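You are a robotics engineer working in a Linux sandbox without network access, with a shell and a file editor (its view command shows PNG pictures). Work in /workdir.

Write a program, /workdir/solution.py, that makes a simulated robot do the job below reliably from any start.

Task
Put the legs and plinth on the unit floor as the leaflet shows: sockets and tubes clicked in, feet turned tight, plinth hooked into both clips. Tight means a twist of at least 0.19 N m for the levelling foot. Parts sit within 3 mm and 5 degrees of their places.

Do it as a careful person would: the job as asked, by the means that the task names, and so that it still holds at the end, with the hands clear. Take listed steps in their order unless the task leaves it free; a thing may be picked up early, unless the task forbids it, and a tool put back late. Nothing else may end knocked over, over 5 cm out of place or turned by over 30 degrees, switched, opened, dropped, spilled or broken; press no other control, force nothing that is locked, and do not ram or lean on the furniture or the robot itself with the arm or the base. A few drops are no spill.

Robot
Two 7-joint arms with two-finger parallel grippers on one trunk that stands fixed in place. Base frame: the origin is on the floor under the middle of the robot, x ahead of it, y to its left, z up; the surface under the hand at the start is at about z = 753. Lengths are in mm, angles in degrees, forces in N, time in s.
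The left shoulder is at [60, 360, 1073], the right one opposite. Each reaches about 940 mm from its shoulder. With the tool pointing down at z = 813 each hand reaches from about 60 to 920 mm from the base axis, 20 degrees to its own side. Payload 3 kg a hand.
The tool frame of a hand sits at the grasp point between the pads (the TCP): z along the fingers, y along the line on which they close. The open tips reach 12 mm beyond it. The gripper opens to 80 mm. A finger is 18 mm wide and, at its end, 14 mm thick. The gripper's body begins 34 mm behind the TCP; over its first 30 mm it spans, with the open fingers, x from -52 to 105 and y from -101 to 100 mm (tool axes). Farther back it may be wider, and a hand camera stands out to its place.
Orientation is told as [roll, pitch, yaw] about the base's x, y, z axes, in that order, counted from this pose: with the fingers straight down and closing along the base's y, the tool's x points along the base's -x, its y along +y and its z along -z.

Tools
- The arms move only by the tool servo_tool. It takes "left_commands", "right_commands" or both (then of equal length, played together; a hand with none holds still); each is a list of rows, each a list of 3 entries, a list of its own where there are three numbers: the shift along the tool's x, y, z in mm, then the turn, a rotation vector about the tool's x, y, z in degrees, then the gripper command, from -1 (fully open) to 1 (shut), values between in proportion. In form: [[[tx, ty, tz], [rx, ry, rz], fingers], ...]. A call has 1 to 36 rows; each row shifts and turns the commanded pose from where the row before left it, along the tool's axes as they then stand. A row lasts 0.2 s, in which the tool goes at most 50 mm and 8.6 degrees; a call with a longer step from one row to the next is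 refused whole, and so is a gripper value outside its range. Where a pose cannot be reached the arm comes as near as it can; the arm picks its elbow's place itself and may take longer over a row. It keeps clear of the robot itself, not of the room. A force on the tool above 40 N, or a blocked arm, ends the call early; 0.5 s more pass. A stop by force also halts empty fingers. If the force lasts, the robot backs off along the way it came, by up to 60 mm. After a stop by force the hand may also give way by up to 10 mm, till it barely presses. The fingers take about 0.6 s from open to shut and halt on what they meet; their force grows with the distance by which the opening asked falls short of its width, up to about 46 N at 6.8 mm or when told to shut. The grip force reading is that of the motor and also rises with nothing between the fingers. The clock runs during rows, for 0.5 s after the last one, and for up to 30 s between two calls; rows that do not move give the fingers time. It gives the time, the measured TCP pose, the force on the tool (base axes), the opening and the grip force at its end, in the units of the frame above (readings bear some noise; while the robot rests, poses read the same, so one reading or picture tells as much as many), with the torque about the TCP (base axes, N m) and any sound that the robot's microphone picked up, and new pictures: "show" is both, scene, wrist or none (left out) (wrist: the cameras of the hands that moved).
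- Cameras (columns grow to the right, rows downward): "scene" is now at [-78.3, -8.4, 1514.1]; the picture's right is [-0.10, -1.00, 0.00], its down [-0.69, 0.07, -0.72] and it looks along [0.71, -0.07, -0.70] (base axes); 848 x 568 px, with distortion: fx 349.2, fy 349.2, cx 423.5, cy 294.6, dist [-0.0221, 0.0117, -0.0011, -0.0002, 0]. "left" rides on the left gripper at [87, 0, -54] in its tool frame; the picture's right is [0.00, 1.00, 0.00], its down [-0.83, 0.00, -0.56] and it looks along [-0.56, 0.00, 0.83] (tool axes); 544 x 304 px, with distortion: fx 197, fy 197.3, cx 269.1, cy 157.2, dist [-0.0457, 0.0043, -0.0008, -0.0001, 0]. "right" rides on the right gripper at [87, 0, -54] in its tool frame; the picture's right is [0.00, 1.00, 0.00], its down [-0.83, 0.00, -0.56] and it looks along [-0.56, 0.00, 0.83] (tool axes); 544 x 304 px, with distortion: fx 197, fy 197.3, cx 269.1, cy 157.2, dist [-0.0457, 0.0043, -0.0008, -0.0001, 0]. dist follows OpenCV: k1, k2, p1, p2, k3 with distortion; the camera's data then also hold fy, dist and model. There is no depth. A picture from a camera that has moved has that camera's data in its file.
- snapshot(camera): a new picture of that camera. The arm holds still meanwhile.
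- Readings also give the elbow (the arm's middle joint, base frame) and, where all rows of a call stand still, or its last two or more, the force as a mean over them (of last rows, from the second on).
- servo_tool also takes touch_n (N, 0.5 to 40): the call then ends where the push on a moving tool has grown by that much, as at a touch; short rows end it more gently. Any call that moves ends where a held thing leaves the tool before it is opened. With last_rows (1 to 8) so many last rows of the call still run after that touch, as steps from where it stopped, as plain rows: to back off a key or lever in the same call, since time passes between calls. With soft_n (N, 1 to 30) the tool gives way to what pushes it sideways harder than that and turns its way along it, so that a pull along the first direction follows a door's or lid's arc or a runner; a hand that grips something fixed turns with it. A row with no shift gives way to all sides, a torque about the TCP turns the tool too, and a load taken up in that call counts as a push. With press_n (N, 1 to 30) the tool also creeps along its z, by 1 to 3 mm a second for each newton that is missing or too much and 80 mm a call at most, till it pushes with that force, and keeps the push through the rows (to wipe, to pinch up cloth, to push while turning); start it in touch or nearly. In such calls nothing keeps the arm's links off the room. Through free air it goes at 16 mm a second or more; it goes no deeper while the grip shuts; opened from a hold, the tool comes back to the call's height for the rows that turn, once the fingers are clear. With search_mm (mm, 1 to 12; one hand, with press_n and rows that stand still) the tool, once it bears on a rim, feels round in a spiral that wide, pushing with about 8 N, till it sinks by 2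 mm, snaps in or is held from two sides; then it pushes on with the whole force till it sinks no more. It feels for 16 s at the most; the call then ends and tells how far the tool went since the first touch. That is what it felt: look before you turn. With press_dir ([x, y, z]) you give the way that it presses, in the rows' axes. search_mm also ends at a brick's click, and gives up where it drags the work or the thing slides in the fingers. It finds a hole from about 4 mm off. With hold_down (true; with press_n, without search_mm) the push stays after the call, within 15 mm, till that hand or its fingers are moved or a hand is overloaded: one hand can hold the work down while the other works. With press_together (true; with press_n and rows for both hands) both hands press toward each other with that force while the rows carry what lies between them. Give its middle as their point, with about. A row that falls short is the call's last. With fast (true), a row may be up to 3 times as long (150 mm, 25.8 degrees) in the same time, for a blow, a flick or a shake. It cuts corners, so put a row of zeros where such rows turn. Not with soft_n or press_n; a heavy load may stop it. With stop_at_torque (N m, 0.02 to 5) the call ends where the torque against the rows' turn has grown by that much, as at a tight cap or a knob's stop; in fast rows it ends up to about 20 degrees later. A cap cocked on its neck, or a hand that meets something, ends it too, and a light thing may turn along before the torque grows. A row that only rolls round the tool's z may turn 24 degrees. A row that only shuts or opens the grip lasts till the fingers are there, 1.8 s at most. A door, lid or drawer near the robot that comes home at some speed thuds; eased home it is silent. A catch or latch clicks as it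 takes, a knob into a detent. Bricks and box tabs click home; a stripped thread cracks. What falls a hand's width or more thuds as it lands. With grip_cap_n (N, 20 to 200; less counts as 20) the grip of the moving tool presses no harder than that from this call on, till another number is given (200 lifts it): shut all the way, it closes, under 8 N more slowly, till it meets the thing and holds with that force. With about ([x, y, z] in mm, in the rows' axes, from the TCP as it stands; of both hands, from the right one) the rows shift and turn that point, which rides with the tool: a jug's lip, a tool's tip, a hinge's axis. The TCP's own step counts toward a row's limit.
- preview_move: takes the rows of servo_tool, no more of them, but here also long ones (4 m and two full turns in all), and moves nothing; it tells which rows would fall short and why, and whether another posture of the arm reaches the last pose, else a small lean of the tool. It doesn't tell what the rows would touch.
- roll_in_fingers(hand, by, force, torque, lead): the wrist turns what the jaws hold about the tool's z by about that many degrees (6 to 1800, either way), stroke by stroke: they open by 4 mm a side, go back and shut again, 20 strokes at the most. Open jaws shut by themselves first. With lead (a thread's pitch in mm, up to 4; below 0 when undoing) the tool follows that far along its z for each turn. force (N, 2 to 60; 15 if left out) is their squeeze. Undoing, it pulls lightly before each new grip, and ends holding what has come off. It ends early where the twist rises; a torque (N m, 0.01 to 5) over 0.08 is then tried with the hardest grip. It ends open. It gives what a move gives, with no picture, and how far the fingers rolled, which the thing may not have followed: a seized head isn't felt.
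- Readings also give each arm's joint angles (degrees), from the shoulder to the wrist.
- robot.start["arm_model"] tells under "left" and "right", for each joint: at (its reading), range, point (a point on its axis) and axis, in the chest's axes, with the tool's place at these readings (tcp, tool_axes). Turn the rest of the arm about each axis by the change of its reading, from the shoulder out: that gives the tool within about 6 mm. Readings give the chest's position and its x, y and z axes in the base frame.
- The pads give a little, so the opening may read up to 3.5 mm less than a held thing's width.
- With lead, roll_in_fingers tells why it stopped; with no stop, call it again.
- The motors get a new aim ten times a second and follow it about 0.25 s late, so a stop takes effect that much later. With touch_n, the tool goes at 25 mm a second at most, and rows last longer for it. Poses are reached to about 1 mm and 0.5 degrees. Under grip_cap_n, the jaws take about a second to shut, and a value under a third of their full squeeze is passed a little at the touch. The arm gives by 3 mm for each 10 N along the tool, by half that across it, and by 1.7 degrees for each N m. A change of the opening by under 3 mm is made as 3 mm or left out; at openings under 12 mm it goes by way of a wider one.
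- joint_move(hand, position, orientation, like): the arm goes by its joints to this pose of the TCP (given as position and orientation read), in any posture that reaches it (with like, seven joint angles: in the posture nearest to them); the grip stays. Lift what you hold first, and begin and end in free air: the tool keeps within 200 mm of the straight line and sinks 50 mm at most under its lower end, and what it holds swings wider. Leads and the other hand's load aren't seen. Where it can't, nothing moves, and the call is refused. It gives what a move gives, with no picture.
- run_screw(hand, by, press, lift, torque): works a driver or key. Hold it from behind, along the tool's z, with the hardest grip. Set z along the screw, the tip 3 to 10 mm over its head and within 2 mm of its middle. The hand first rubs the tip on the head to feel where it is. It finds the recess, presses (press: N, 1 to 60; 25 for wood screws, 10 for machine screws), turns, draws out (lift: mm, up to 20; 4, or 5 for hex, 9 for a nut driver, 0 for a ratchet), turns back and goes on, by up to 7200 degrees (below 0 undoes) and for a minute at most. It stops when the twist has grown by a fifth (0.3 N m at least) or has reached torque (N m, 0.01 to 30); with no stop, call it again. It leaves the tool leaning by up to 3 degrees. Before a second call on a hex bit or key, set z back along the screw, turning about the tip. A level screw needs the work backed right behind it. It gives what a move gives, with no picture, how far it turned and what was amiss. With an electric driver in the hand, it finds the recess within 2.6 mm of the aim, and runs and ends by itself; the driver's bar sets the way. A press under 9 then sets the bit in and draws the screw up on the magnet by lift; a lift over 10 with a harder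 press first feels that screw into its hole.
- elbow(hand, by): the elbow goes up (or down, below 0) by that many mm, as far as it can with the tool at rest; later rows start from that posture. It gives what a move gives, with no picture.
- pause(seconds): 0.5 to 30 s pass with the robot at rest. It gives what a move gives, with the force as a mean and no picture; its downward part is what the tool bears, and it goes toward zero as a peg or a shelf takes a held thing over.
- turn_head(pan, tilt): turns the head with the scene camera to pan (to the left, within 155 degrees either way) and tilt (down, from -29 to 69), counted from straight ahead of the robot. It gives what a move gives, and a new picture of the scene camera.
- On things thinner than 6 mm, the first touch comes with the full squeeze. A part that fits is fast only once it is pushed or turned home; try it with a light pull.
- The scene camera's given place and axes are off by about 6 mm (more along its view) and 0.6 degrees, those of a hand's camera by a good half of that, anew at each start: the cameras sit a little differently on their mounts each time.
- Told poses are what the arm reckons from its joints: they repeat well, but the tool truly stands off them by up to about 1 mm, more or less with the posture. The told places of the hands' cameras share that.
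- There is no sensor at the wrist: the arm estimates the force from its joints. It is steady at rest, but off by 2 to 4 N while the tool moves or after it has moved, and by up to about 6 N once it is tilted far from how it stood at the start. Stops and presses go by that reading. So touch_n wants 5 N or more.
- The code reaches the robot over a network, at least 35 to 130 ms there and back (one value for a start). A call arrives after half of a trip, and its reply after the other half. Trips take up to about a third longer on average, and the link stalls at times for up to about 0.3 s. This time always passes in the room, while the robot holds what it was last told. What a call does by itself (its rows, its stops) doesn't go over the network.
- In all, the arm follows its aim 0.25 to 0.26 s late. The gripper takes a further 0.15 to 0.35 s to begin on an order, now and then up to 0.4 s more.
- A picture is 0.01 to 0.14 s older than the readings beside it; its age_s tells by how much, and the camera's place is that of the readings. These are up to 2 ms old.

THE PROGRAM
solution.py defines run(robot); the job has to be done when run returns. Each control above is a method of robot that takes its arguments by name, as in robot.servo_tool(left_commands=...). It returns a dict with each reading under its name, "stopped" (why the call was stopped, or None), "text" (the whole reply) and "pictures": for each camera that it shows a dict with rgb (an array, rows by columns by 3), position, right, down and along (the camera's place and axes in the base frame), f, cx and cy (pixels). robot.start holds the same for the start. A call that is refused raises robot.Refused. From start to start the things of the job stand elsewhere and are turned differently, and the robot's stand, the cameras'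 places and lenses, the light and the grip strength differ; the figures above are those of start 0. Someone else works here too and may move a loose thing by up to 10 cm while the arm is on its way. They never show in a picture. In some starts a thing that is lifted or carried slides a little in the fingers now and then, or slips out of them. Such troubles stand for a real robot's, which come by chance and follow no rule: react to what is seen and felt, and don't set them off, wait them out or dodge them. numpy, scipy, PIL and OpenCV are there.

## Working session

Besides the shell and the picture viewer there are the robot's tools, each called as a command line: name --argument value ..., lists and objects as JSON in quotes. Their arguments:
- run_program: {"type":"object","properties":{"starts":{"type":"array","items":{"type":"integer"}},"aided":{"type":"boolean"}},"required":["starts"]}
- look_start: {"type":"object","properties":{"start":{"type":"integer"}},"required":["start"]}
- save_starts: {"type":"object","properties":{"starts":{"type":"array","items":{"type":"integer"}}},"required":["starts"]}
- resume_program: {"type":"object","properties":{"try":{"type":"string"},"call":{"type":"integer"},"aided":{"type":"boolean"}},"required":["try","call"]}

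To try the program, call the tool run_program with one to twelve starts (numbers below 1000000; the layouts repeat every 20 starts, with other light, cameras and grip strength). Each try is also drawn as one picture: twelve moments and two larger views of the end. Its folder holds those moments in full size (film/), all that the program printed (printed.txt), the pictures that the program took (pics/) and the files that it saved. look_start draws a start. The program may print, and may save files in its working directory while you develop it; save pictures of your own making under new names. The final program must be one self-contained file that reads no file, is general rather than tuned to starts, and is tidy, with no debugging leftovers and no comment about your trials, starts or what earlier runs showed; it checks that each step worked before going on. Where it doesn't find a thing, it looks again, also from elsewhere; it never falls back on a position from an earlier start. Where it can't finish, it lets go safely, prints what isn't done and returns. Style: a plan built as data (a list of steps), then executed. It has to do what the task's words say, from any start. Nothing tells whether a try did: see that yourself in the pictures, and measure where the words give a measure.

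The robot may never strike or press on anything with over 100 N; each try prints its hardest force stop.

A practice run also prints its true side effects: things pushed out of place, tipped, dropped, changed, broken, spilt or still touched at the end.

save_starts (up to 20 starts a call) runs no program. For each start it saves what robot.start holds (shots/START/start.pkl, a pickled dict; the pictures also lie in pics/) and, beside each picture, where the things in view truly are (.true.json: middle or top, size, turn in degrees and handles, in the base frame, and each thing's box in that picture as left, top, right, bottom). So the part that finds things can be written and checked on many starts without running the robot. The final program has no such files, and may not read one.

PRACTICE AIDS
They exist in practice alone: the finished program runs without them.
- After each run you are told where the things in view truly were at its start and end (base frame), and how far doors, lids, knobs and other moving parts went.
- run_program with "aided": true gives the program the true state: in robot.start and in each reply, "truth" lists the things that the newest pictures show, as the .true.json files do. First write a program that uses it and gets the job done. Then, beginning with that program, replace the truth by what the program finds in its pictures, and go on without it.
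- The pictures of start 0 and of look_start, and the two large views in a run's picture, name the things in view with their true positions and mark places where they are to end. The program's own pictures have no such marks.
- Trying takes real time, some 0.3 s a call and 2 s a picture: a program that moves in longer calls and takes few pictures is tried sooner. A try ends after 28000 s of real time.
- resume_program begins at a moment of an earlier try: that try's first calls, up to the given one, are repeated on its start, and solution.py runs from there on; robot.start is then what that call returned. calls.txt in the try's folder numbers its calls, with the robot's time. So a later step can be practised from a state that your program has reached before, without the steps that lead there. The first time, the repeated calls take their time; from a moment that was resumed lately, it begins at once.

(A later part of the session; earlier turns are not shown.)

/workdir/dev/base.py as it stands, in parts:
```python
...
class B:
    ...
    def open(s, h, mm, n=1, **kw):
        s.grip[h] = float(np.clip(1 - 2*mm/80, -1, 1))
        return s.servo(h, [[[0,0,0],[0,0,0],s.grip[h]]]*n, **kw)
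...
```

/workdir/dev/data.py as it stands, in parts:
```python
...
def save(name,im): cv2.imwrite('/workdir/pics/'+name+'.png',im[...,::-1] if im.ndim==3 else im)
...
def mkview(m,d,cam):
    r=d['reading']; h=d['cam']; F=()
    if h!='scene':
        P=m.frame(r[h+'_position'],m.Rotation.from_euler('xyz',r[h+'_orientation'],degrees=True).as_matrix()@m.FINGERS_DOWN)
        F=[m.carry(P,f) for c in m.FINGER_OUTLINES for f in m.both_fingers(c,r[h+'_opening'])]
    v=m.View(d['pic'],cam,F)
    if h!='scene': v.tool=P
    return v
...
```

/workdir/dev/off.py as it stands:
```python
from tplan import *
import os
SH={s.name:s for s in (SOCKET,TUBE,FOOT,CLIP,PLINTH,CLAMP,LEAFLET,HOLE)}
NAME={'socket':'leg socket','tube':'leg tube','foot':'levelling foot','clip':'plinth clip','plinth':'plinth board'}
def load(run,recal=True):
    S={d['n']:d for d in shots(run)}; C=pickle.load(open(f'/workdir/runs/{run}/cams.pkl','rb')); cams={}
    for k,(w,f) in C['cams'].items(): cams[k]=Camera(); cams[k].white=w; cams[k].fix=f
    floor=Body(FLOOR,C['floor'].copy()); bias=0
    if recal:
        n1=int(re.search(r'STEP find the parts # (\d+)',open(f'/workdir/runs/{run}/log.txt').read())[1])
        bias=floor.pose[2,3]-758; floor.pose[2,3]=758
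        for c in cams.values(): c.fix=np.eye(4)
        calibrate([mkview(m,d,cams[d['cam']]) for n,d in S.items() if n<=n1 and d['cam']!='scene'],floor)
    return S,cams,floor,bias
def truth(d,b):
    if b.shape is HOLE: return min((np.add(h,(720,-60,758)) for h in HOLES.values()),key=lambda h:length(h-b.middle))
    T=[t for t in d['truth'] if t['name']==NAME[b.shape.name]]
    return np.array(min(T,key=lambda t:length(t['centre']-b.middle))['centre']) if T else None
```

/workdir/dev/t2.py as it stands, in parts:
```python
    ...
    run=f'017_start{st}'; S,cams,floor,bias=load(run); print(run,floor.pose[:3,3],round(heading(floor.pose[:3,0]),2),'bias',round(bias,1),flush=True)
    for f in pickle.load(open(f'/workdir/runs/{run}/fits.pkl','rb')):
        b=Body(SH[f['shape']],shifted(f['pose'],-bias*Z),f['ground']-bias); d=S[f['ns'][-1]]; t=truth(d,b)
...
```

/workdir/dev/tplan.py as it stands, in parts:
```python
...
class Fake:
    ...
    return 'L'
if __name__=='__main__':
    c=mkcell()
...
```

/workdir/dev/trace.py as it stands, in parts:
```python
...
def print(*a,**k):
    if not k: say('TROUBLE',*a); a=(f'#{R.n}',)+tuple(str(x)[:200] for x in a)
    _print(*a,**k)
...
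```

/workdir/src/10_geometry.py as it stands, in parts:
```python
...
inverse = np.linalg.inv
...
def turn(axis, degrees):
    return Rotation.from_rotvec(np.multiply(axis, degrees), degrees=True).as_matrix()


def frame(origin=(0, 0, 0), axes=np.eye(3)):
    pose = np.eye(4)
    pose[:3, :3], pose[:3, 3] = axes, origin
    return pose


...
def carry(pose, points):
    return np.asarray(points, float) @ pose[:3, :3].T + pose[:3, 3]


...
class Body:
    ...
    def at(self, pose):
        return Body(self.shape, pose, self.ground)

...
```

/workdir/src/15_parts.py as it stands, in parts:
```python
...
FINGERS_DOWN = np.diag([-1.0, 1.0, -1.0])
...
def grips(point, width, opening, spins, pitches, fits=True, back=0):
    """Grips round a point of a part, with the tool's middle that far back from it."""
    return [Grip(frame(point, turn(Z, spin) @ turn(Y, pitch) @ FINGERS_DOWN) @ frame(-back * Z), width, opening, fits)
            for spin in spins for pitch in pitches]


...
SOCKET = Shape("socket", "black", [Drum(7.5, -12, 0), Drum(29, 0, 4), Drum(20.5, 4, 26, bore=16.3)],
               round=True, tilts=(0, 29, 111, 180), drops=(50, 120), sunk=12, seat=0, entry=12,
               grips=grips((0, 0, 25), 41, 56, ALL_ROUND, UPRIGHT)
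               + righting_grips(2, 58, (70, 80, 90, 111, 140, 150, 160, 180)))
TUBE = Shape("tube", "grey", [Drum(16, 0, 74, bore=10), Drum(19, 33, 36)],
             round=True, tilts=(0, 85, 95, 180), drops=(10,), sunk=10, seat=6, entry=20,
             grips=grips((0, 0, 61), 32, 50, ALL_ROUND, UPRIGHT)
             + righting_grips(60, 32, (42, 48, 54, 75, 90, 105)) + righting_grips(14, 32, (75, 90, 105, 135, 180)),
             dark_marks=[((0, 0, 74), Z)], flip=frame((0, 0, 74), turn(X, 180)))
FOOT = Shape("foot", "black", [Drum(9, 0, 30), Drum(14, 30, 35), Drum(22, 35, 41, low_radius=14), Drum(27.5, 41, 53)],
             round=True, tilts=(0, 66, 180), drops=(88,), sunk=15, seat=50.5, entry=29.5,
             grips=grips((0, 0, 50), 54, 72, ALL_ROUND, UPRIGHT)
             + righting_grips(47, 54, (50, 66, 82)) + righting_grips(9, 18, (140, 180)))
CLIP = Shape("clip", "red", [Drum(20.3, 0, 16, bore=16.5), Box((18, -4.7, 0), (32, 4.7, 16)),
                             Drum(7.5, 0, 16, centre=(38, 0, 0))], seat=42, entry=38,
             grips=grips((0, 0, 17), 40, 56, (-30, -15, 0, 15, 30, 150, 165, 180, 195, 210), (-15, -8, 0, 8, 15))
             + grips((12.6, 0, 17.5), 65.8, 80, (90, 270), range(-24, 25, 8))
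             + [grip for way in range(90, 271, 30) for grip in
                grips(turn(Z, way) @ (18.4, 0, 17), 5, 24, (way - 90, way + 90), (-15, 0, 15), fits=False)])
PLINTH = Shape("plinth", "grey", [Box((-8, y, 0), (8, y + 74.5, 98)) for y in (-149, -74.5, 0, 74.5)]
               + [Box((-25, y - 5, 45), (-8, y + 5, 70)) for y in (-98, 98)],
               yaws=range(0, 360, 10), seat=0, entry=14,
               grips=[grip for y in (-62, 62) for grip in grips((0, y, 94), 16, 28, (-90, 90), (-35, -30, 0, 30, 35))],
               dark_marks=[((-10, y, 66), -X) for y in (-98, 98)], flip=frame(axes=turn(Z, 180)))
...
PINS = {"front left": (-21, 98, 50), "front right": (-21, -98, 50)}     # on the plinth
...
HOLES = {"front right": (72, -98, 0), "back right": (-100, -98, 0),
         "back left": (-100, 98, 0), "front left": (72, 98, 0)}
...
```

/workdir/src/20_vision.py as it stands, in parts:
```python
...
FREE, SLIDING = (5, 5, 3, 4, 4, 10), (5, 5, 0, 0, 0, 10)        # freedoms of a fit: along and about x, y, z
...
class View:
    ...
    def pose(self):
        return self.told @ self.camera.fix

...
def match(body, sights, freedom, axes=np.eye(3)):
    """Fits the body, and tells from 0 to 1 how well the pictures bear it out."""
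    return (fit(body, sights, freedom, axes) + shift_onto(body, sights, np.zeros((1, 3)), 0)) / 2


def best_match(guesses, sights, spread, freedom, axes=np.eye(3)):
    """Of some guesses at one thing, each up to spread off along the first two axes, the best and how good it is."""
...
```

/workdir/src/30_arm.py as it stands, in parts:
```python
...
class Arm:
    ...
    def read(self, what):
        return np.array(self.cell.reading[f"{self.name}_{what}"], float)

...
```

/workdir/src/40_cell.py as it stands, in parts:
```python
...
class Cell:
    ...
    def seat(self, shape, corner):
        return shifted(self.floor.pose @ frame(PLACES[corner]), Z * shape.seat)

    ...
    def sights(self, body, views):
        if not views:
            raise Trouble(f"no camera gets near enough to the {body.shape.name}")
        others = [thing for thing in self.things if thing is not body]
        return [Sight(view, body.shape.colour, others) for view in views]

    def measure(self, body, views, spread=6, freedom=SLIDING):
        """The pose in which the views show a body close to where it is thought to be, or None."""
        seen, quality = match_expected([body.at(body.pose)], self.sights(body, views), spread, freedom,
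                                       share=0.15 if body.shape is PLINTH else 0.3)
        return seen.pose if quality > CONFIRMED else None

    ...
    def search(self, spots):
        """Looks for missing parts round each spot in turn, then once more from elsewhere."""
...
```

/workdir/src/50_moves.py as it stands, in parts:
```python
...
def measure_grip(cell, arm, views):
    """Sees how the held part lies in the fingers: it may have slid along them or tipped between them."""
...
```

View /workdir/pics/t.png

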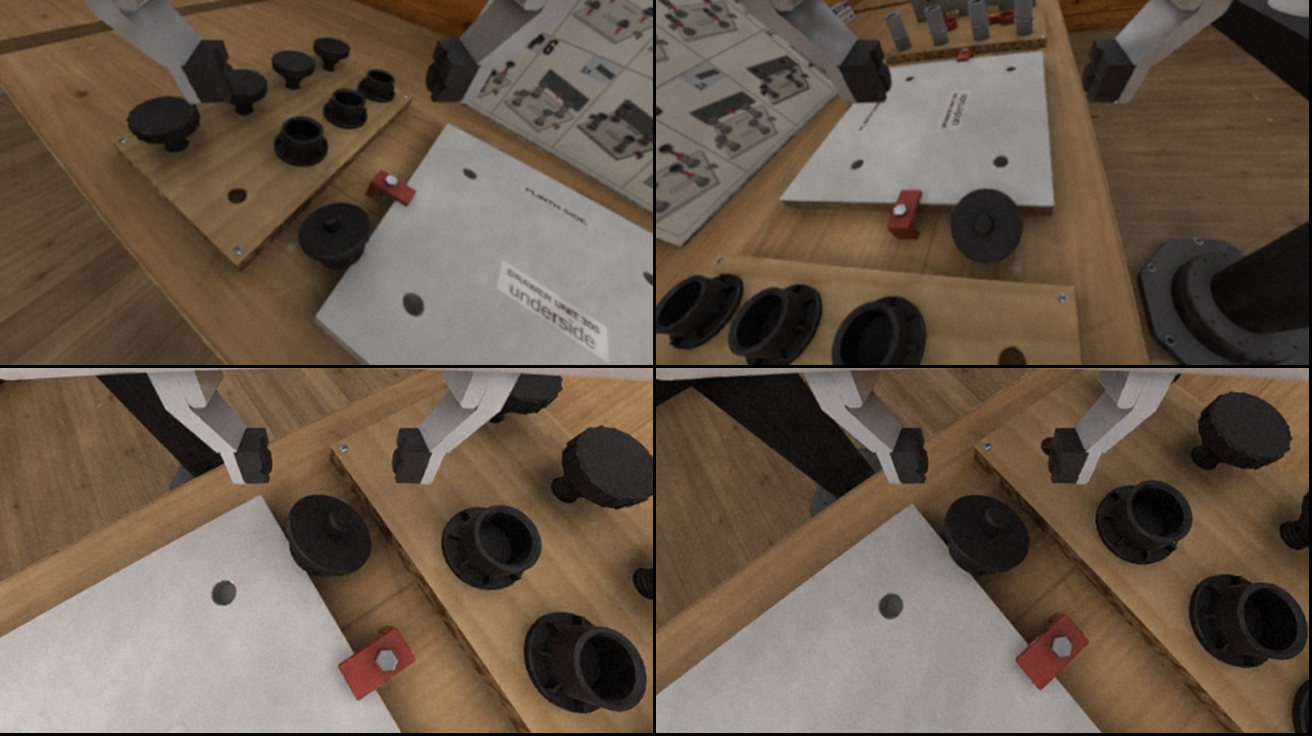

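run_program --starts '[702,615,805]' --aided true

```text
start 702: the program ran to its end; ended at 1302 s after 739 calls; force stops 0; side effects: none; picture: runs/025_start702/film.png
truly, at the start (base frame, mm): plinth clip middle [649.0, -372.0, 766.0], turned -87.0 degrees; plinth clip middle [784.0, -380.0, 766.0], turned -89.0 degrees; plinth board middle [725.0, -451.0, 807.0], turned -180.0 degrees; leg socket middle [600.0, 202.0, 765.0], turned -90.0 degrees; leg tube middle [600.0, -300.0, 785.0], turned -90.0 degrees; levelling foot middle [600.0, 292.0, 769.0], turned -90.0 degrees; leg socket middle [685.0, 202.0, 765.0], turned -90.0 degrees; leg tube middle [685.0, -300.0, 785.0], turned -90.0 degrees; levelling foot middle [685.0, 292.0, 769.0], turned -90.0 degrees; leg socket middle [770.0, 202.0, 765.0], turned -90.0 degrees; leg tube middle [770.0, -300.0, 785.0], turned -90.0 degrees; levelling foot middle [770.0, 292.0, 769.0], turned -90.0 degrees; leg socket middle [855.0, 202.0, 765.0], turned -90.0 degrees; leg tube middle [855.0, -300.0, 785.0], turned -90.0 degrees; levelling foot middle [855.0, 292.0, 769.0], turned -90.0 degrees
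truly, at the end (base frame, mm): plinth clip middle [805.0, 38.0, 808.0], turned -91.0 degrees; plinth clip middle [805.0, -158.0, 808.0], turned -90.0 degrees; plinth board middle [843.0, -61.0, 807.0], turned -90.0 degrees; leg socket middle [792.0, -158.0, 765.0], turned -136.0 degrees; leg tube middle [792.0, -158.0, 801.0], turned -93.0 degrees; levelling foot middle [792.0, -158.0, 835.0], turned -137.0 degrees; leg socket middle [620.0, -158.0, 765.0], turned -147.0 degrees; leg tube middle [620.0, -158.0, 801.0], turned -110.0 degrees; levelling foot middle [620.0, -159.0, 835.0], turned -161.0 degrees; leg socket middle [620.0, 38.0, 766.0], turned -127.0 degrees; leg tube middle [620.0, 38.0, 802.0], turned -87.0 degrees; levelling foot middle [619.0, 38.0, 836.0], turned -135.0 degrees; leg socket middle [792.0, 38.0, 765.0], turned -136.0 degrees; leg tube middle [792.0, 38.0, 801.0], turned -90.0 degrees; levelling foot middle [791.0, 38.0, 835.0], turned -144.0 degrees
#172 Trying to click in the back right tube: the tube slipped out of the right hand.
#739 Done: sockets and tubes clicked in, feet tight, plinth hooked into both clips.

start 615: the program ran to its end; ended at 1363 s after 795 calls; force stops 0; side effects: none; picture: runs/025_start615/film.png
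truly, at the start (base frame, mm): plinth clip middle [631.0, -392.0, 766.0], turned -80.0 degrees; plinth clip middle [771.0, -371.0, 766.0], turned -95.0 degrees; plinth board middle [725.0, -451.0, 807.0], turned -180.0 degrees; leg socket middle [600.0, 202.0, 765.0], turned -90.0 degrees; leg tube middle [600.0, -300.0, 785.0], turned -90.0 degrees; levelling foot middle [600.0, 292.0, 769.0], turned -90.0 degrees; leg socket middle [685.0, 202.0, 765.0], turned -90.0 degrees; leg tube middle [685.0, -300.0, 785.0], turned -90.0 degrees; levelling foot middle [685.0, 292.0, 769.0], turned -90.0 degrees; leg socket middle [770.0, 202.0, 765.0], turned -90.0 degrees; leg tube middle [770.0, -300.0, 785.0], turned -90.0 degrees; levelling foot middle [770.0, 292.0, 769.0], turned -90.0 degrees; leg socket middle [855.0, 202.0, 765.0], turned -90.0 degrees; leg tube middle [855.0, -300.0, 785.0], turned -90.0 degrees; levelling foot middle [855.0, 292.0, 769.0], turned -90.0 degrees
truly, at the end (base frame, mm): plinth clip middle [804.0, -158.0, 808.0], turned -92.0 degrees; plinth clip middle [805.0, 38.0, 808.0], turned -91.0 degrees; plinth board middle [841.0, -61.0, 807.0], turned -90.0 degrees; leg socket middle [792.0, -158.0, 765.0], turned -141.0 degrees; leg tube middle [792.0, -158.0, 801.0], turned -110.0 degrees; levelling foot middle [791.0, -158.0, 835.0], turned -150.0 degrees; leg socket middle [620.0, -158.0, 765.0], turned -123.0 degrees; leg tube middle [620.0, -158.0, 801.0], turned -81.0 degrees; levelling foot middle [620.0, -157.0, 835.0], turned -124.0 degrees; leg socket middle [620.0, 38.0, 765.0], turned -127.0 degrees; leg tube middle [620.0, 38.0, 802.0], turned -86.0 degrees; levelling foot middle [619.0, 39.0, 835.0], turned -137.0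 degrees; leg socket middle [792.0, 38.0, 765.0], turned -132.0 degrees; leg tube middle [792.0, 38.0, 801.0], turned -85.0 degrees; levelling foot middle [792.0, 38.0, 835.0], turned -136.0 degrees
#795 Done: sockets and tubes clicked in, feet tight, plinth hooked into both clips.

start 805: the program ran to its end; ended at 1313 s after 777 calls; force stops 0; side effects: none; picture: runs/025_start805/film.png
truly, at the start (base frame, mm): plinth clip middle [643.0, -395.0, 766.0], turned -90.0 degrees; plinth clip middle [765.0, -395.0, 766.0], turned -83.0 degrees; plinth board middle [725.0, -451.0, 807.0], turned -180.0 degrees; leg socket middle [600.0, 202.0, 765.0], turned -90.0 degrees; leg tube middle [600.0, -300.0, 785.0], turned -90.0 degrees; levelling foot middle [600.0, 292.0, 769.0], turned -90.0 degrees; leg socket middle [685.0, 202.0, 765.0], turned -90.0 degrees; leg tube middle [685.0, -300.0, 785.0], turned -90.0 degrees; levelling foot middle [685.0, 292.0, 769.0], turned -90.0 degrees; leg socket middle [770.0, 202.0, 765.0], turned -90.0 degrees; leg tube middle [770.0, -300.0, 785.0], turned -90.0 degrees; levelling foot middle [770.0, 292.0, 769.0], turned -90.0 degrees; leg socket middle [855.0, 202.0, 765.0], turned -90.0 degrees; leg tube middle [855.0, -300.0, 785.0], turned -90.0 degrees; levelling foot middle [855.0, 292.0, 769.0], turned -90.0 degrees
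truly, at the end (base frame, mm): plinth clip middle [804.0, -159.0, 809.0], turned -91.0 degrees; plinth clip middle [805.0, 38.0, 808.0], turned -93.0 degrees; plinth board middle [841.0, -62.0, 807.0], turned -91.0 degrees; leg socket middle [792.0, -158.0, 765.0], turned -151.0 degrees; leg tube middle [791.0, -158.0, 802.0], turned -109.0 degrees; levelling foot middle [791.0, -159.0, 835.0], turned -161.0 degrees; leg socket middle [620.0, -158.0, 765.0], turned -141.0 degrees; leg tube middle [619.0, -158.0, 802.0], turned -100.0 degrees; levelling foot middle [619.0, -157.0, 835.0], turned -150.0 degrees; leg socket middle [620.0, 38.0, 765.0], turned -127.0 degrees; leg tube middle [620.0, 38.0, 801.0], turned -86.0 degrees; levelling foot middle [619.0, 38.0, 835.0], turned -144.0 degrees; leg socket middle [792.0, 38.0, 765.0], turned -124.0 degrees; leg tube middle [792.0, 38.0, 801.0], turned -78.0 degrees; levelling foot middle [792.0, 38.0, 835.0], turned -129.0 degrees
#777 Done: sockets and tubes clicked in, feet tight, plinth hooked into both clips.
```

```bash
cd /workdir && for s in 805 615 702; do echo == $s; grep "CAL\|LEVEL" runs/025_start$s/log.txt | tr '\n' ' '; echo; sed -n '/STEP hook/,$p' runs/025_start$s/log.txt | grep "MATCH\|PINS\|press_n" | cut -c1-150; done; grep -h CAL runs/02[0-5]_*/log.txt | awk '{print $2,$3,$5}' | tr -d '[],' | awk '{x+=$1-720;y+=$2+60;xx+=($1-720)^2;yy+=($2+60)^2;t+=$3^2;n++} END{print n,"mean",x/n,y/n,"rms",sqrt(xx/n),sqrt(yy/n),sqrt(t/n)}'; cat runs/024_start702/pics/114_left.json
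```

```text
== 805
    LEVEL 758.1     CAL [718.8, -60.37, 758.1] -0.26 
    MATCH measure plinth [723.8, -452.4, 807.1] tilt 0 yaw -90.3 ERR [-1.2, -1.4, 0.1] ttilt 0 tyaw -90.0 q 0.45
    MATCH measure_grip plinth [840.7, -60.2, 833.0] tilt 0 yaw -0.1 ERR [-0.3, -0.2, 0.0] ttilt 0 tyaw 0.0 q 0.64
  #699 1184.7 r7 {'press_n': 8} p=[849.3,-124.3,856.6] o=[0.6,-30.7,89.5] F=[0.8,-0.3,-1.4] Mz=0.17 op=15.9 q467=[39.7,64.4,-83.3] 
  #700 1186.7 r7 {'press_n': 8} p=[849.2,-124.1,852.5] o=[0.5,-30.5,89.5] F=[0.8,1.5,5.5] Mz=0.22 op=15.9 q467=[39.6,64.1,-83.4] 
  #701 1188.6 r7 {'press_n': 8} p=[849.3,-124.1,852.5] o=[0.5,-30.6,89.5] F=[0.9,0.2,5.2] Mz=0.31 op=15.9 q467=[39.5,64.1,-83.4] 
    MATCH see_plinth plinth [839.3, -61.4, 807.4] tilt 0 yaw -0.4 ERR [-0.7, 0.6, 0.4] ttilt 0 tyaw 0.0 q 0.62
    MATCH see_eye clip [803.8, 38.7, 808.1] tilt 0 yaw -3.5 ERR [-0.2, 0.7, 0.1] ttilt 0 tyaw -3.0 q 0.62
    MATCH see_eye clip [802.5, -159.2, 808.1] tilt 0 yaw -1.4 ERR [-1.5, -0.2, -0.9] ttilt 1 tyaw -1.0 q 0.66
    PINS OFF 2.29
    MATCH measure plinth [839.1, -61.5, 807.4] tilt 0 yaw -0.4 ERR [-0.9, 0.5, 0.4] ttilt 0 tyaw 0.0 q 0.51
  #741 1250.8 r7 {'press_n': 8} p=[849.2,-124.0,852.1] o=[0.2,-30.0,89.2] F=[0.5,-1.3,7.0] Mz=0.14 op=15.9 q467=[40.4,64.6,-76.2] 
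  #742 1252.8 r7 {'press_n': 8} p=[849.3,-124.0,852.1] o=[0.2,-30.1,89.2] F=[0.4,-0.9,7.0] Mz=0.16 op=15.9 q467=[40.3,64.6,-76.2] 
    MATCH see_plinth plinth [840.2, -61.6, 807.3] tilt 0 yaw -0.7 ERR [-0.8, 0.4, 0.3] ttilt 0 tyaw -1.0 q 0.63
    MATCH see_eye clip [803.7, 38.1, 808.1] tilt 0 yaw -3.1 ERR [-1.3, 0.1, 0.1] ttilt 0 tyaw -3.0 q 0.62
    MATCH see_eye clip [802.1, -158.9, 808.1] tilt 0 yaw -0.9 ERR [-1.9, 0.1, -0.9] ttilt 1 tyaw -1.0 q 0.66
    PINS OFF 1.96
== 615
    LEVEL 758.8     CAL [719.73, -59.09, 758.8] 0.03 
    MATCH measure plinth [725.0, -451.1, 807.8] tilt 0 yaw -90.0 ERR [0.0, -0.1, 0.8] ttilt 0 tyaw -90.0 q 0.56
    MATCH measure_grip plinth [842.6, -58.3, 835.1] tilt 1 yaw 0.6 ERR [1.6, 1.7, 2.1] ttilt 0 tyaw 0.0 q 0.54
  #720 1234.6 r7 {'press_n': 8} p=[848.5,-122.8,854.8] o=[-0.2,-30.5,89.8] F=[0.8,-2.0,-1.5] Mz=-0.17 op=16.0 q467=[43.1,62.0,-83.2] 
  #721 1236.6 r7 {'press_n': 8} p=[848.6,-122.6,853.1] o=[-0.1,-30.5,89.6] F=[-0.3,-2.4,5.1] Mz=-0.17 op=16.0 q467=[42.3,62.2,-83.1] 
  #722 1238.7 r7 {'press_n': 8} p=[848.6,-122.6,853.1] o=[-0.1,-30.5,89.6] F=[-0.7,-2.8,5.7] Mz=-0.13 op=16.0 q467=[42.3,62.2,-83.1] 
    MATCH see_plinth plinth [840.4, -58.9, 808.1] tilt 0 yaw -0.6 ERR [0.4, 2.1, 1.1] ttilt 0 tyaw 0.0 q 0.56
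    MATCH see_eye clip [805.0, 40.2, 808.8] tilt 0 yaw -1.3 ERR [1.0, 2.2, 0.8] ttilt 0 tyaw -1.0 q 0.58
    MATCH see_eye clip [803.3, -157.5, 808.8] tilt 0 yaw -0.5 ERR [-0.7, 0.5, 0.8] ttilt 0 tyaw -1.0 q 0.59
    PINS OFF 2.89
    MATCH measure plinth [840.1, -59.0, 808.1] tilt 0 yaw -0.5 ERR [0.1, 2.0, 1.1] ttilt 0 tyaw 0.0 q 0.52
  #760 1300.6 r7 {'press_n': 8} p=[850.7,-121.0,852.0] o=[0.9,-30.2,89.0] F=[-4.4,0.2,8.4] Mz=-0.38 op=16.0 q467=[33.5,67.9,-77.1] 
  #761 1302.6 r7 {'press_n': 8} p=[850.8,-121.0,852.0] o=[0.9,-30.2,89.0] F=[-5.0,0.4,8.7] Mz=-0.37 op=16.0 q467=[33.2,68.1,-77.1] 
  #762 1304.3 r5 {'press_n': 4,'soft_n': 4} p=[850.8,-121.0,852.0] o=[0.9,-30.2,89.0] F=[-3.8,-0.2,4.5] Mz=-0.35 op=16.0 q467=[33.7,67.9,-77.1] 
    MATCH see_plinth plinth [840.8, -59.3, 807.6] tilt 0 yaw -0.2 ERR [-0.2, 1.7, 0.6] ttilt 0 tyaw 0.0 q 0.60
    MATCH see_eye clip [804.6, 40.6, 808.8] tilt 0 yaw -0.8 ERR [-0.4, 2.6, 0.8] ttilt 0 tyaw -1.0 q 0.56
    MATCH see_eye clip [803.2, -157.6, 808.8] tilt 0 yaw -1.3 ERR [-0.8, 0.4, 0.8] ttilt 0 tyaw -2.0 q 0.56
    PINS OFF 1.74
== 702
    LEVEL 758.4     CAL [718.92, -60.76, 758.4] 0.17 
    MATCH measure plinth [724.9, -452.8, 807.4] tilt 0 yaw -89.8 ERR [-0.1, -1.8, 0.4] ttilt 0 tyaw -90.0 q 0.53
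    MATCH measure_grip plinth [840.3, -62.7, 834.8] tilt 0 yaw 0.1 ERR [-1.7, -0.7, 1.8] ttilt 0 tyaw 0.0 q 0.56
  #703 1238.0 r7 {'press_n': 8} p=[850.6,-122.3,856.0] o=[0.0,-30.1,89.9] F=[1.1,-0.1,-0.9] Mz=0.08 op=15.9 q467=[38.8,64.3,-83.4] 
  #704 1240.0 r7 {'press_n': 8} p=[851.0,-122.5,852.7] o=[0.0,-30.4,89.9] F=[-0.8,0.6,4.7] Mz=0.02 op=15.9 q467=[37.7,64.6,-83.7] 
  #705 1242.0 r7 {'press_n': 8} p=[851.0,-122.5,852.7] o=[0.0,-30.4,89.9] F=[-0.7,0.7,4.7] Mz=0.03 op=15.9 q467=[37.8,64.5,-83.7] 
    MATCH see_plinth plinth [842.0, -61.6, 807.7] tilt 0 yaw 0.4 ERR [-1.0, -0.6, 0.7] ttilt 0 tyaw 0.0 q 0.64
    MATCH see_eye clip [804.1, 37.3, 808.4] tilt 0 yaw -1.1 ERR [-0.9, -0.7, 0.4] ttilt 0 tyaw -1.0 q 0.65
    MATCH see_eye clip [804.3, -161.1, 808.4] tilt 0 yaw 0.6 ERR [-0.7, -3.1, 0.4] ttilt 0 tyaw 0.0 q 0.58
    PINS OFF 1.64
38 mean -0.479211 -0.177895 rms 0.663533 0.801141 0.121979
{"position": [531.5, 85.8, 943.3], "right": [-0.5901, 0.7926, -0.1534], "down": [0.563, 0.5402, 0.6254], "along": [0.5787, 0.2827, -0.765], "f": 197.0, "cx": 269.1, "cy": 157.2, "fy": 197.3, "dist": [-0.0457, 0.0043, -0.0008, -0.0001, 0], "model": "radial", "age_s": 0.115}
```

```bash
cd /workdir/dev && cat > tref.py <<'EOF'
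from off import *
import sys
END={'022_start21':(842,-59),'022_start31':(842,-60),'022_start36':(843,-60),'022_start37':(843,-62),'022_start38':(843,-59),'022_start39':(842,-60),'023_start40':(841,-60),'023_start42':(843,-61),'023_start43':(843,-60),'023_start44':(843,-60),'023_start45':(842,-60),'023_start46':(843,-61),'023_start47':(842,-61),'023_start50':(842,-59),'025_start702':(843,-61),'025_start615':(841,-61),'025_start805':(841,-62)}
def full(run):
    S,cams,floor,bias=load(run,False); log=open(f'/workdir/runs/{run}/log.txt').read()
    part=log[:log.rindex('MATCH see_plinth')]; part=part[part.rindex("'press_n'"):]; ns=[int(n) for n in re.findall(r'#(\d+) picture',part)]
    V=[mkview(m,S[n],cams[S[n]['cam']]) for n in ns]
    c=Cell(Fake()); c.floor=floor; c.boards=[floor]; floor.ground=floor.pose[2,3]-18
    for s in (SOCKET,TUBE,FOOT,CLIP):
        for k in (PINS if s is CLIP else HOLES): c.fitted[s,k]=Body(s,c.seat(s,k),floor.pose[2,3] if s is SOCKET else -np.inf)
    p=Body(PLINTH,c.seat(PLINTH,'front')); c.loose=[p]
    return c,p,V
if __name__=='__main__':
  rows=[]
  for run in list(END)[int(sys.argv[1])::2]:
    c,p,V=full(run); seat=p.pose; true=np.subtract(END[run],(842.5,-60))
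    seen,q=best_match([p.at(seat@frame(Z*r,turn(X,t))) for r in (0,6,12) for t in (0,-3,3)],c.sights(p,V),10,FREE)
    a=(seen.middle-p.middle)[:2]; pin=np.mean([carry(seen.pose,x)-carry(seat,x) for x in PINS.values()],axis=0)[:2]
    flat=p.at(seat); qf=match(flat,c.sights(p,V),(3,3,0,0,0,2)); a2=(flat.middle-p.middle)[:2]
    p.pose=seen.pose; refs=[]
    for k in PINS:
        s=c.fitted[SOCKET,k]; b=s.at(s.pose); qs=match(b,c.sights(s,V),(3,3,0,0,0,0)); refs.append((b.middle-s.middle)[:2])
    f=c.floor.at(c.floor.pose); qq=match(f,c.sights(c.floor,V),(3,3,0,0,0,1)); fr=(carry(f.pose,(131,0,0))-carry(c.floor.pose,(131,0,0)))[:2]
    r=np.mean(refs,axis=0); rows.append(np.r_[true,a,pin,a2,r,fr]); print(run,len(V),'true',true,'free',a,'pin',pin,'flat',a2,'sock',*refs,f'{qs:.2f}','floor',fr,f'{qq:.2f}',flush=True)
  np.save(f'/tmp/ref{sys.argv[1]}.npy',rows)
EOF
(OMP_NUM_THREADS=1 python3 tref.py 0 > /tmp/r1.txt & OMP_NUM_THREADS=1 python3 tref.py 1 > /tmp/r2.txt; wait); cat /tmp/r1.txt /tmp/r2.txt | cut -c5-; python3 - <<'EOF'
import numpy as np
R=np.vstack([np.load(f'/tmp/ref{k}.npy') for k in (0,1)]); t,a,pin,a2,r,f=np.split(R,6,axis=1)
for n,e in dict(nothing=0*a,free=a,pin=pin,flat=a2,free_sock=a-r,flat_sock=a2-r,free_floor=a-f,flat_floor=a2-f).items(): d=e-t; print(f'{n:11}','mean',d.mean(0).round(2),'sd',d.std(0).round(2),'max',np.abs(d).max(0).round(2))
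EOF
```

```text
start21 8 true [-0.5  1. ] free [ 0.11 -0.11] pin [ 0.11 -0.1 ] flat [ 0.15 -0.08] sock [ 0.14 -0.71] [ 0.84 -0.81] 0.85 floor [-0.15 -0.62] 0.73
start36 8 true [0.5 0. ] free [1.03 0.07] pin [ 1.02 -0.  ] flat [ 0.94 -0.02] sock [0.26 0.09] [ 0.74 -0.88] 0.81 floor [ 0.09 -0.86] 0.78
start38 8 true [0.5 1. ] free [1.81 0.7 ] pin [1.82 0.64] flat [1.52 0.55] sock [ 0.16 -0.24] [1.54 0.96] 0.69 floor [0.23 0.59] 0.72
start40 8 true [-1.5  0. ] free [-1.38  0.68] pin [-1.38  0.72] flat [-1.29  0.56] sock [0.2  0.46] [-0.01 -0.03] 0.80 floor [-1.57  0.69] 0.63
start43 8 true [0.5 0. ] free [1.01 0.1 ] pin [ 1.02 -0.03] flat [1.23 0.14] sock [-0.14 -0.07] [1.46 0.3 ] 0.78 floor [ 0.44 -0.06] 0.71
start45 8 true [-0.5  0. ] free [-0.51  0.92] pin [-0.51  0.97] flat [-0.33  0.81] sock [ 0.87 -0.65] [0.01 0.5 ] 0.78 floor [0.22 0.32] 0.71
start47 8 true [-0.5 -1. ] free [-0.54 -0.15] pin [-0.55 -0.14] flat [-0.57 -0.09] sock [0.45 0.29] [-0.17  0.11] 0.78 floor [-0.78  0.04] 0.78
start702 8 true [ 0.5 -1. ] free [ 0.54 -1.31] pin [ 0.54 -1.38] flat [ 0.69 -1.27] sock [ 0.13 -0.44] [ 0.37 -1.71] 0.83 floor [-0.46 -1.19] 0.68
start805 8 true [-1.5 -2. ] free [-1.07 -0.62] pin [-1.07 -0.51] flat [-1.06 -0.49] sock [-0.21  0.67] [0.35 0.76] 0.77 floor [0.03 0.52] 0.77
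start31 8 true [-0.5  0. ] free [-0.03  0.14] pin [-0.03  0.1 ] flat [-0.16  0.11] sock [0.01 0.13] [0.78 1.02] 0.72 floor [-0.17  0.67] 0.74
start37 8 true [ 0.5 -2. ] free [-0.36  0.02] pin [-0.37  0.12] flat [ 0.2 -0.3] sock [-0.06  0.79] [-0.73  1.18] 0.73 floor [-1.83  0.93] 0.66
start39 8 true [-0.5  0. ] free [0.09 0.4 ] pin [0.08 0.52] flat [-0.15  0.47] sock [ 0.47 -1.11] [0.05 0.58] 0.78 floor [0.58 0.17] 0.68
start42 8 true [ 0.5 -1. ] free [ 0.1  -0.32] pin [ 0.1  -0.41] flat [ 0.5  -0.39] sock [0.01 1.22] [0.35 0.11] 0.83 floor [-1.3   0.19] 0.72
start44 8 true [0.5 0. ] free [0.14 0.69] pin [0.14 0.66] flat [0.27 0.45] sock [0.39 0.97] [0.27 0.72] 0.74 floor [-0.62  0.82] 0.79
start46 8 true [ 0.5 -1. ] free [ 0.88 -0.8 ] pin [ 0.88 -0.72] flat [ 1.09 -0.9 ] sock [ 1.25 -0.85] [0.4  1.05] 0.70 floor [0.38 0.31] 0.66
start50 8 true [-0.5  1. ] free [-0.69  0.81] pin [-0.7   0.73] flat [-0.71  0.76] sock [0.3  0.04] [0.35 0.65] 0.76 floor [0.27 0.21] 0.73
start615 8 true [-1.5 -1. ] free [-1.37 -0.28] pin [-1.38 -0.23] flat [-1.58 -0.1 ] sock [0.05 0.64] [-0.17  0.41] 0.81 floor [0.86 0.57] 0.70
nothing     mean [0.21 0.35] sd [0.75 0.9 ] max [1.5 2. ]
free        mean [0.19 0.41] sd [0.49 0.7 ] max [1.31 2.02]
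pin         mean [0.19 0.41] sd [0.49 0.74] max [1.32 2.12]
flat        mean [0.25 0.37] sd [0.36 0.68] max [1.02 1.7 ]
free_sock   mean [-0.12  0.23] sd [0.35 0.52] max [0.69 1.04]
flat_sock   mean [-0.06  0.18] sd [0.24 0.54] max [0.56 0.89]
free_floor  mean [0.41 0.21] sd [0.59 0.58] max [1.69 1.09]
flat_floor  mean [0.47 0.17] sd [0.67 0.6 ] max [1.77 1.04]
```

```bash
cd /workdir && for r in 025_start805 025_start615 022_start37; do echo == $r; sed -n '/STEP hook/,$p' runs/$r/log.txt | grep -A100 "MATCH measure_grip" | grep "op=1[56]\|PINS\|MATCH measure" | grep -v " l[0-9]* " | cut -c1-125 | sed 's/ op=.*//'; done
```

```text
== 025_start805
    MATCH measure_grip plinth [840.7, -60.2, 833.0] tilt 0 yaw -0.1 ERR [-0.3, -0.2, 0.0] ttilt 0 tyaw 0.0 q 0.64
  #697 1175.7 r2  p=[849.1,-124.3,869.8] o=[0.6,-30.7,89.5] F=[1.5,-1.5,-0.6] Mz=0.09
  #699 1184.7 r7 {'press_n': 8} p=[849.3,-124.3,856.6] o=[0.6,-30.7,89.5] F=[0.8,-0.3,-1.4] Mz=0.17
  #700 1186.7 r7 {'press_n': 8} p=[849.2,-124.1,852.5] o=[0.5,-30.5,89.5] F=[0.8,1.5,5.5] Mz=0.22
  #701 1188.6 r7 {'press_n': 8} p=[849.3,-124.1,852.5] o=[0.5,-30.6,89.5] F=[0.9,0.2,5.2] Mz=0.31
    PINS OFF 2.29
    MATCH measure plinth [839.1, -61.5, 807.4] tilt 0 yaw -0.4 ERR [-0.9, 0.5, 0.4] ttilt 0 tyaw 0.0 q 0.51
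  #737 1245.9 r1  p=[847.5,-124.1,852.0] o=[-0.2,-29.8,89.8] F=[2.6,-1.3,1.7] Mz=0.0
  #738 1246.8 r2  p=[847.3,-123.7,853.0] o=[-0.2,-29.6,89.8] F=[2.3,-0.8,-1.4] Mz=0.01
  #739 1247.8 r2  p=[847.6,-124.0,855.3] o=[-0.3,-29.7,89.4] F=[2.8,-1.8,-0.9] Mz=0.05
  #740 1248.8 r2  p=[848.9,-124.1,853.8] o=[0.2,-30.0,89.3] F=[2.3,-0.2,-1.8] Mz=0.1
  #741 1250.8 r7 {'press_n': 8} p=[849.2,-124.0,852.1] o=[0.2,-30.0,89.2] F=[0.5,-1.3,7.0] Mz=0.14
  #742 1252.8 r7 {'press_n': 8} p=[849.3,-124.0,852.1] o=[0.2,-30.1,89.2] F=[0.4,-0.9,7.0] Mz=0.16
    PINS OFF 1.96
== 025_start615
    MATCH measure_grip plinth [842.6, -58.3, 835.1] tilt 1 yaw 0.6 ERR [1.6, 1.7, 2.1] ttilt 0 tyaw 0.0 q 0.54
  #718 1225.5 r2  p=[847.8,-123.4,869.2] o=[-0.1,-30.6,89.6] F=[-0.8,0.3,-1.3] Mz=-0.24
  #720 1234.6 r7 {'press_n': 8} p=[848.5,-122.8,854.8] o=[-0.2,-30.5,89.8] F=[0.8,-2.0,-1.5] Mz=-0.17
  #721 1236.6 r7 {'press_n': 8} p=[848.6,-122.6,853.1] o=[-0.1,-30.5,89.6] F=[-0.3,-2.4,5.1] Mz=-0.17
  #722 1238.7 r7 {'press_n': 8} p=[848.6,-122.6,853.1] o=[-0.1,-30.5,89.6] F=[-0.7,-2.8,5.7] Mz=-0.13
    PINS OFF 2.89
    MATCH measure plinth [840.1, -59.0, 808.1] tilt 0 yaw -0.5 ERR [0.1, 2.0, 1.1] ttilt 0 tyaw 0.0 q 0.52
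  #756 1295.5 r1  p=[847.9,-121.4,852.2] o=[-0.4,-30.1,89.9] F=[1.0,-0.1,-0.9] Mz=-0.18
  #757 1296.5 r2  p=[847.7,-121.3,852.4] o=[-0.6,-30.0,90.1] F=[2.8,1.1,-4.2] Mz=-0.13
  #758 1297.5 r2  p=[848.6,-121.5,854.9] o=[0.2,-29.6,89.3] F=[3.8,1.7,-3.6] Mz=0.01
  #759 1298.5 r2  p=[850.3,-120.7,854.4] o=[0.9,-29.8,89.1] F=[0.2,-0.3,-3.0] Mz=-0.17
  #760 1300.6 r7 {'press_n': 8} p=[850.7,-121.0,852.0] o=[0.9,-30.2,89.0] F=[-4.4,0.2,8.4] Mz=-0.38
  #761 1302.6 r7 {'press_n': 8} p=[850.8,-121.0,852.0] o=[0.9,-30.2,89.0] F=[-5.0,0.4,8.7] Mz=-0.37
  #762 1304.3 r5 {'press_n': 4,'soft_n': 4} p=[850.8,-121.0,852.0] o=[0.9,-30.2,89.0] F=[-3.8,-0.2,4.5] Mz=-0.35
    PINS OFF 1.74
== 022_start37
    MATCH measure_grip plinth [843.6, -62.1, 831.5] tilt 1 yaw -0.6 q 0.63
  #709 1393.4 r2  p=[849.4,-123.8,869.3] o=[-0.2,-30.9,89.8] F=[-1.1,-1.1,-5.2] Mz=0.05
  #712 1403.9 r7 {'press_n': 8} p=[849.6,-123.8,852.4] o=[0.1,-31.3,89.7] F=[-0.7,-0.1,4.3] Mz=0.34
  #713 1406.1 r7 {'press_n': 8} p=[849.7,-123.8,852.4] o=[0.0,-31.3,89.7] F=[-0.6,0.0,4.4] Mz=0.29
    PINS OFF 2.92
    MATCH measure plinth [839.5, -61.1, 807.3] tilt 0 yaw -0.8 q 0.46
  #751 1474.7 r1  p=[846.8,-123.7,852.8] o=[-0.9,-29.8,89.9] F=[0.7,-0.5,-0.9] Mz=0.23
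  #752 1475.8 r2  p=[846.6,-123.8,852.8] o=[-0.8,-29.8,89.8] F=[0.7,-1.0,-4.9] Mz=0.15
  #753 1477.0 r2  p=[847.0,-122.7,854.9] o=[-0.9,-29.4,89.6] F=[0.1,-0.5,-5.8] Mz=-0.01
  #754 1478.1 r2  p=[849.4,-122.8,854.4] o=[0.0,-29.4,89.8] F=[-2.0,-1.6,-5.7] Mz=0.14
  #755 1480.3 r7 {'press_n': 8} p=[850.3,-122.7,852.6] o=[0.0,-30.0,89.9] F=[-2.2,-0.8,7.5] Mz=0.27
  #756 1482.5 r7 {'press_n': 8} p=[850.3,-122.7,852.6] o=[0.0,-30.0,89.9] F=[-2.3,-0.7,9.1] Mz=0.23
  #757 1484.2 r5 {'press_n': 4,'soft_n': 4} p=[850.7,-123.0,852.6] o=[0.5,-30.0,89.8] F=[-2.4,-1.6,4.6] Mz=0.03
    PINS OFF 1.11
```

```bash
cd /workdir/dev && cat > tref2.py <<'EOF'
from tref import *
FIRST={'025_start615':(840,-61),'025_start805':(840,-62)}; rows=[]
for run in END:
    log=open(f'/workdir/runs/{run}/log.txt').read()
    if log.count('PINS OFF')>1 and run not in FIRST: continue
    c,p,_=full(run); S,cams,_,_=load(run,False); F=[f for f in pickle.load(open(f'/workdir/runs/{run}/fits.pkl','rb')) if f['who']=='grip'][-1]
    V=[mkview(m,S[n],cams[S[n]['cam']]) for n in F['ns']]; arm=c.arms[1]; arm.held=p; p.pose=F['pose']
    def setpose(T): c.reading=dict(c.reading,right_position=T[:3,3],right_orientation=Rotation.from_matrix(T[:3,:3]@FINGERS_DOWN).as_euler('xyz',degrees=True))
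    setpose(F['tool']); arm.grip=replace(PLINTH.grips[0],pose=inverse(p.pose)@F['tool']); measure_grip(c,arm,V)
    d=[]
    for k in PINS:
        s=c.fitted[SOCKET,k]; seen=c.measure(s,V,3,(3,3,0,0,0,0)); d.append(np.full(2,np.nan) if seen is None else (seen-s.pose)[:2,3])
    part=log[log.rindex('MATCH measure_grip'):]; part=part[:part.index('PINS OFF')]; l=[x for x in part.split('\n') if 'press_n' in x][-1]
    T=frame(eval(re.search(r' p=(\[.*?\])',l)[1]),Rotation.from_euler('xyz',eval(re.search(r' o=(\[.*?\])',l)[1]),degrees=True).as_matrix()@FINGERS_DOWN)
    bel=(p.at(T@inverse(arm.grip.pose)).middle-p.at(c.seat(PLINTH,'front')).middle)[:2]; true=np.subtract(FIRST.get(run,END[run]),(842.5,-60))
    print(run,'true',true,'believed',bel,'drift',*d,flush=True); rows.append(np.r_[true,bel,d[0],np.nanmean(d,axis=0)])
t,b,d1,d2=np.split(np.array(rows),4,axis=1)
for n,e in dict(nothing=0*b,believed=b,near=b-d1,both=b-d2).items(): d=e-t; print(f'{n:11}','mean',d.mean(0),'sd',d.std(0),'max',np.abs(d).max(0))
EOF
OMP_NUM_THREADS=1 python3 tref2.py
```

```text
022_start21 true [-0.5  1. ] believed [-0.34  0.27] drift [-0.01 -0.9 ] [ 0.06 -1.67]
022_start31 true [-0.5  0. ] believed [-0.75  0.11] drift [-0.22 -0.44] [-0.29 -2.  ]
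022_start36 true [0.5 0. ] believed [-0.29  0.17] drift [-0.14 -0.3 ] [-0.1  -1.09]
022_start39 true [-0.5  0. ] believed [ 0.94 -0.2 ] drift [ 0.59 -1.15] [ 1.03 -2.37]
023_start40 true [-1.5  0. ] believed [-0.66  0.48] drift [0.42 0.18] [ 0.45 -1.03]
023_start42 true [ 0.5 -1. ] believed [-0.32 -0.05] drift [-0.42  0.78] [-1.05 -0.  ]
023_start43 true [0.5 0. ] believed [-0.04  0.09] drift [-0.55 -0.38] [-0.72 -1.35]
023_start44 true [0.5 0. ] believed [0.26 0.58] drift [0.15 0.34] [-0.41 -0.4 ]
023_start45 true [-0.5  0. ] believed [0.81 0.05] drift [ 0.83 -0.68] [ 0.87 -1.98]
023_start50 true [-0.5  1. ] believed [-0.54  1.04] drift [ 0.1  -0.35] [-0.14 -1.13]
025_start702 true [ 0.5 -1. ] believed [-0.2  -0.89] drift [-0.03 -0.54] [-0.24 -0.89]
025_start615 true [-2.5 -1. ] believed [-0.23 -0.11] drift [ 0.9  -0.56] [ 1.17 -1.71]
025_start805 true [-2.5 -2. ] believed [-0.69  0.  ] drift [0.15 0.65] [ 0.62 -1.21]
nothing     mean [0.5  0.23] sd [1.04 0.8 ] max [2.5 2. ]
believed    mean [0.34 0.35] sd [1.02 0.64] max [2.27 2.  ]
near        mean [0.21 0.61] sd [0.7 0.4] max [1.66 1.45]
both        mean [0.23 1.12] sd [0.59 0.53] max [1.43 2.28]
```

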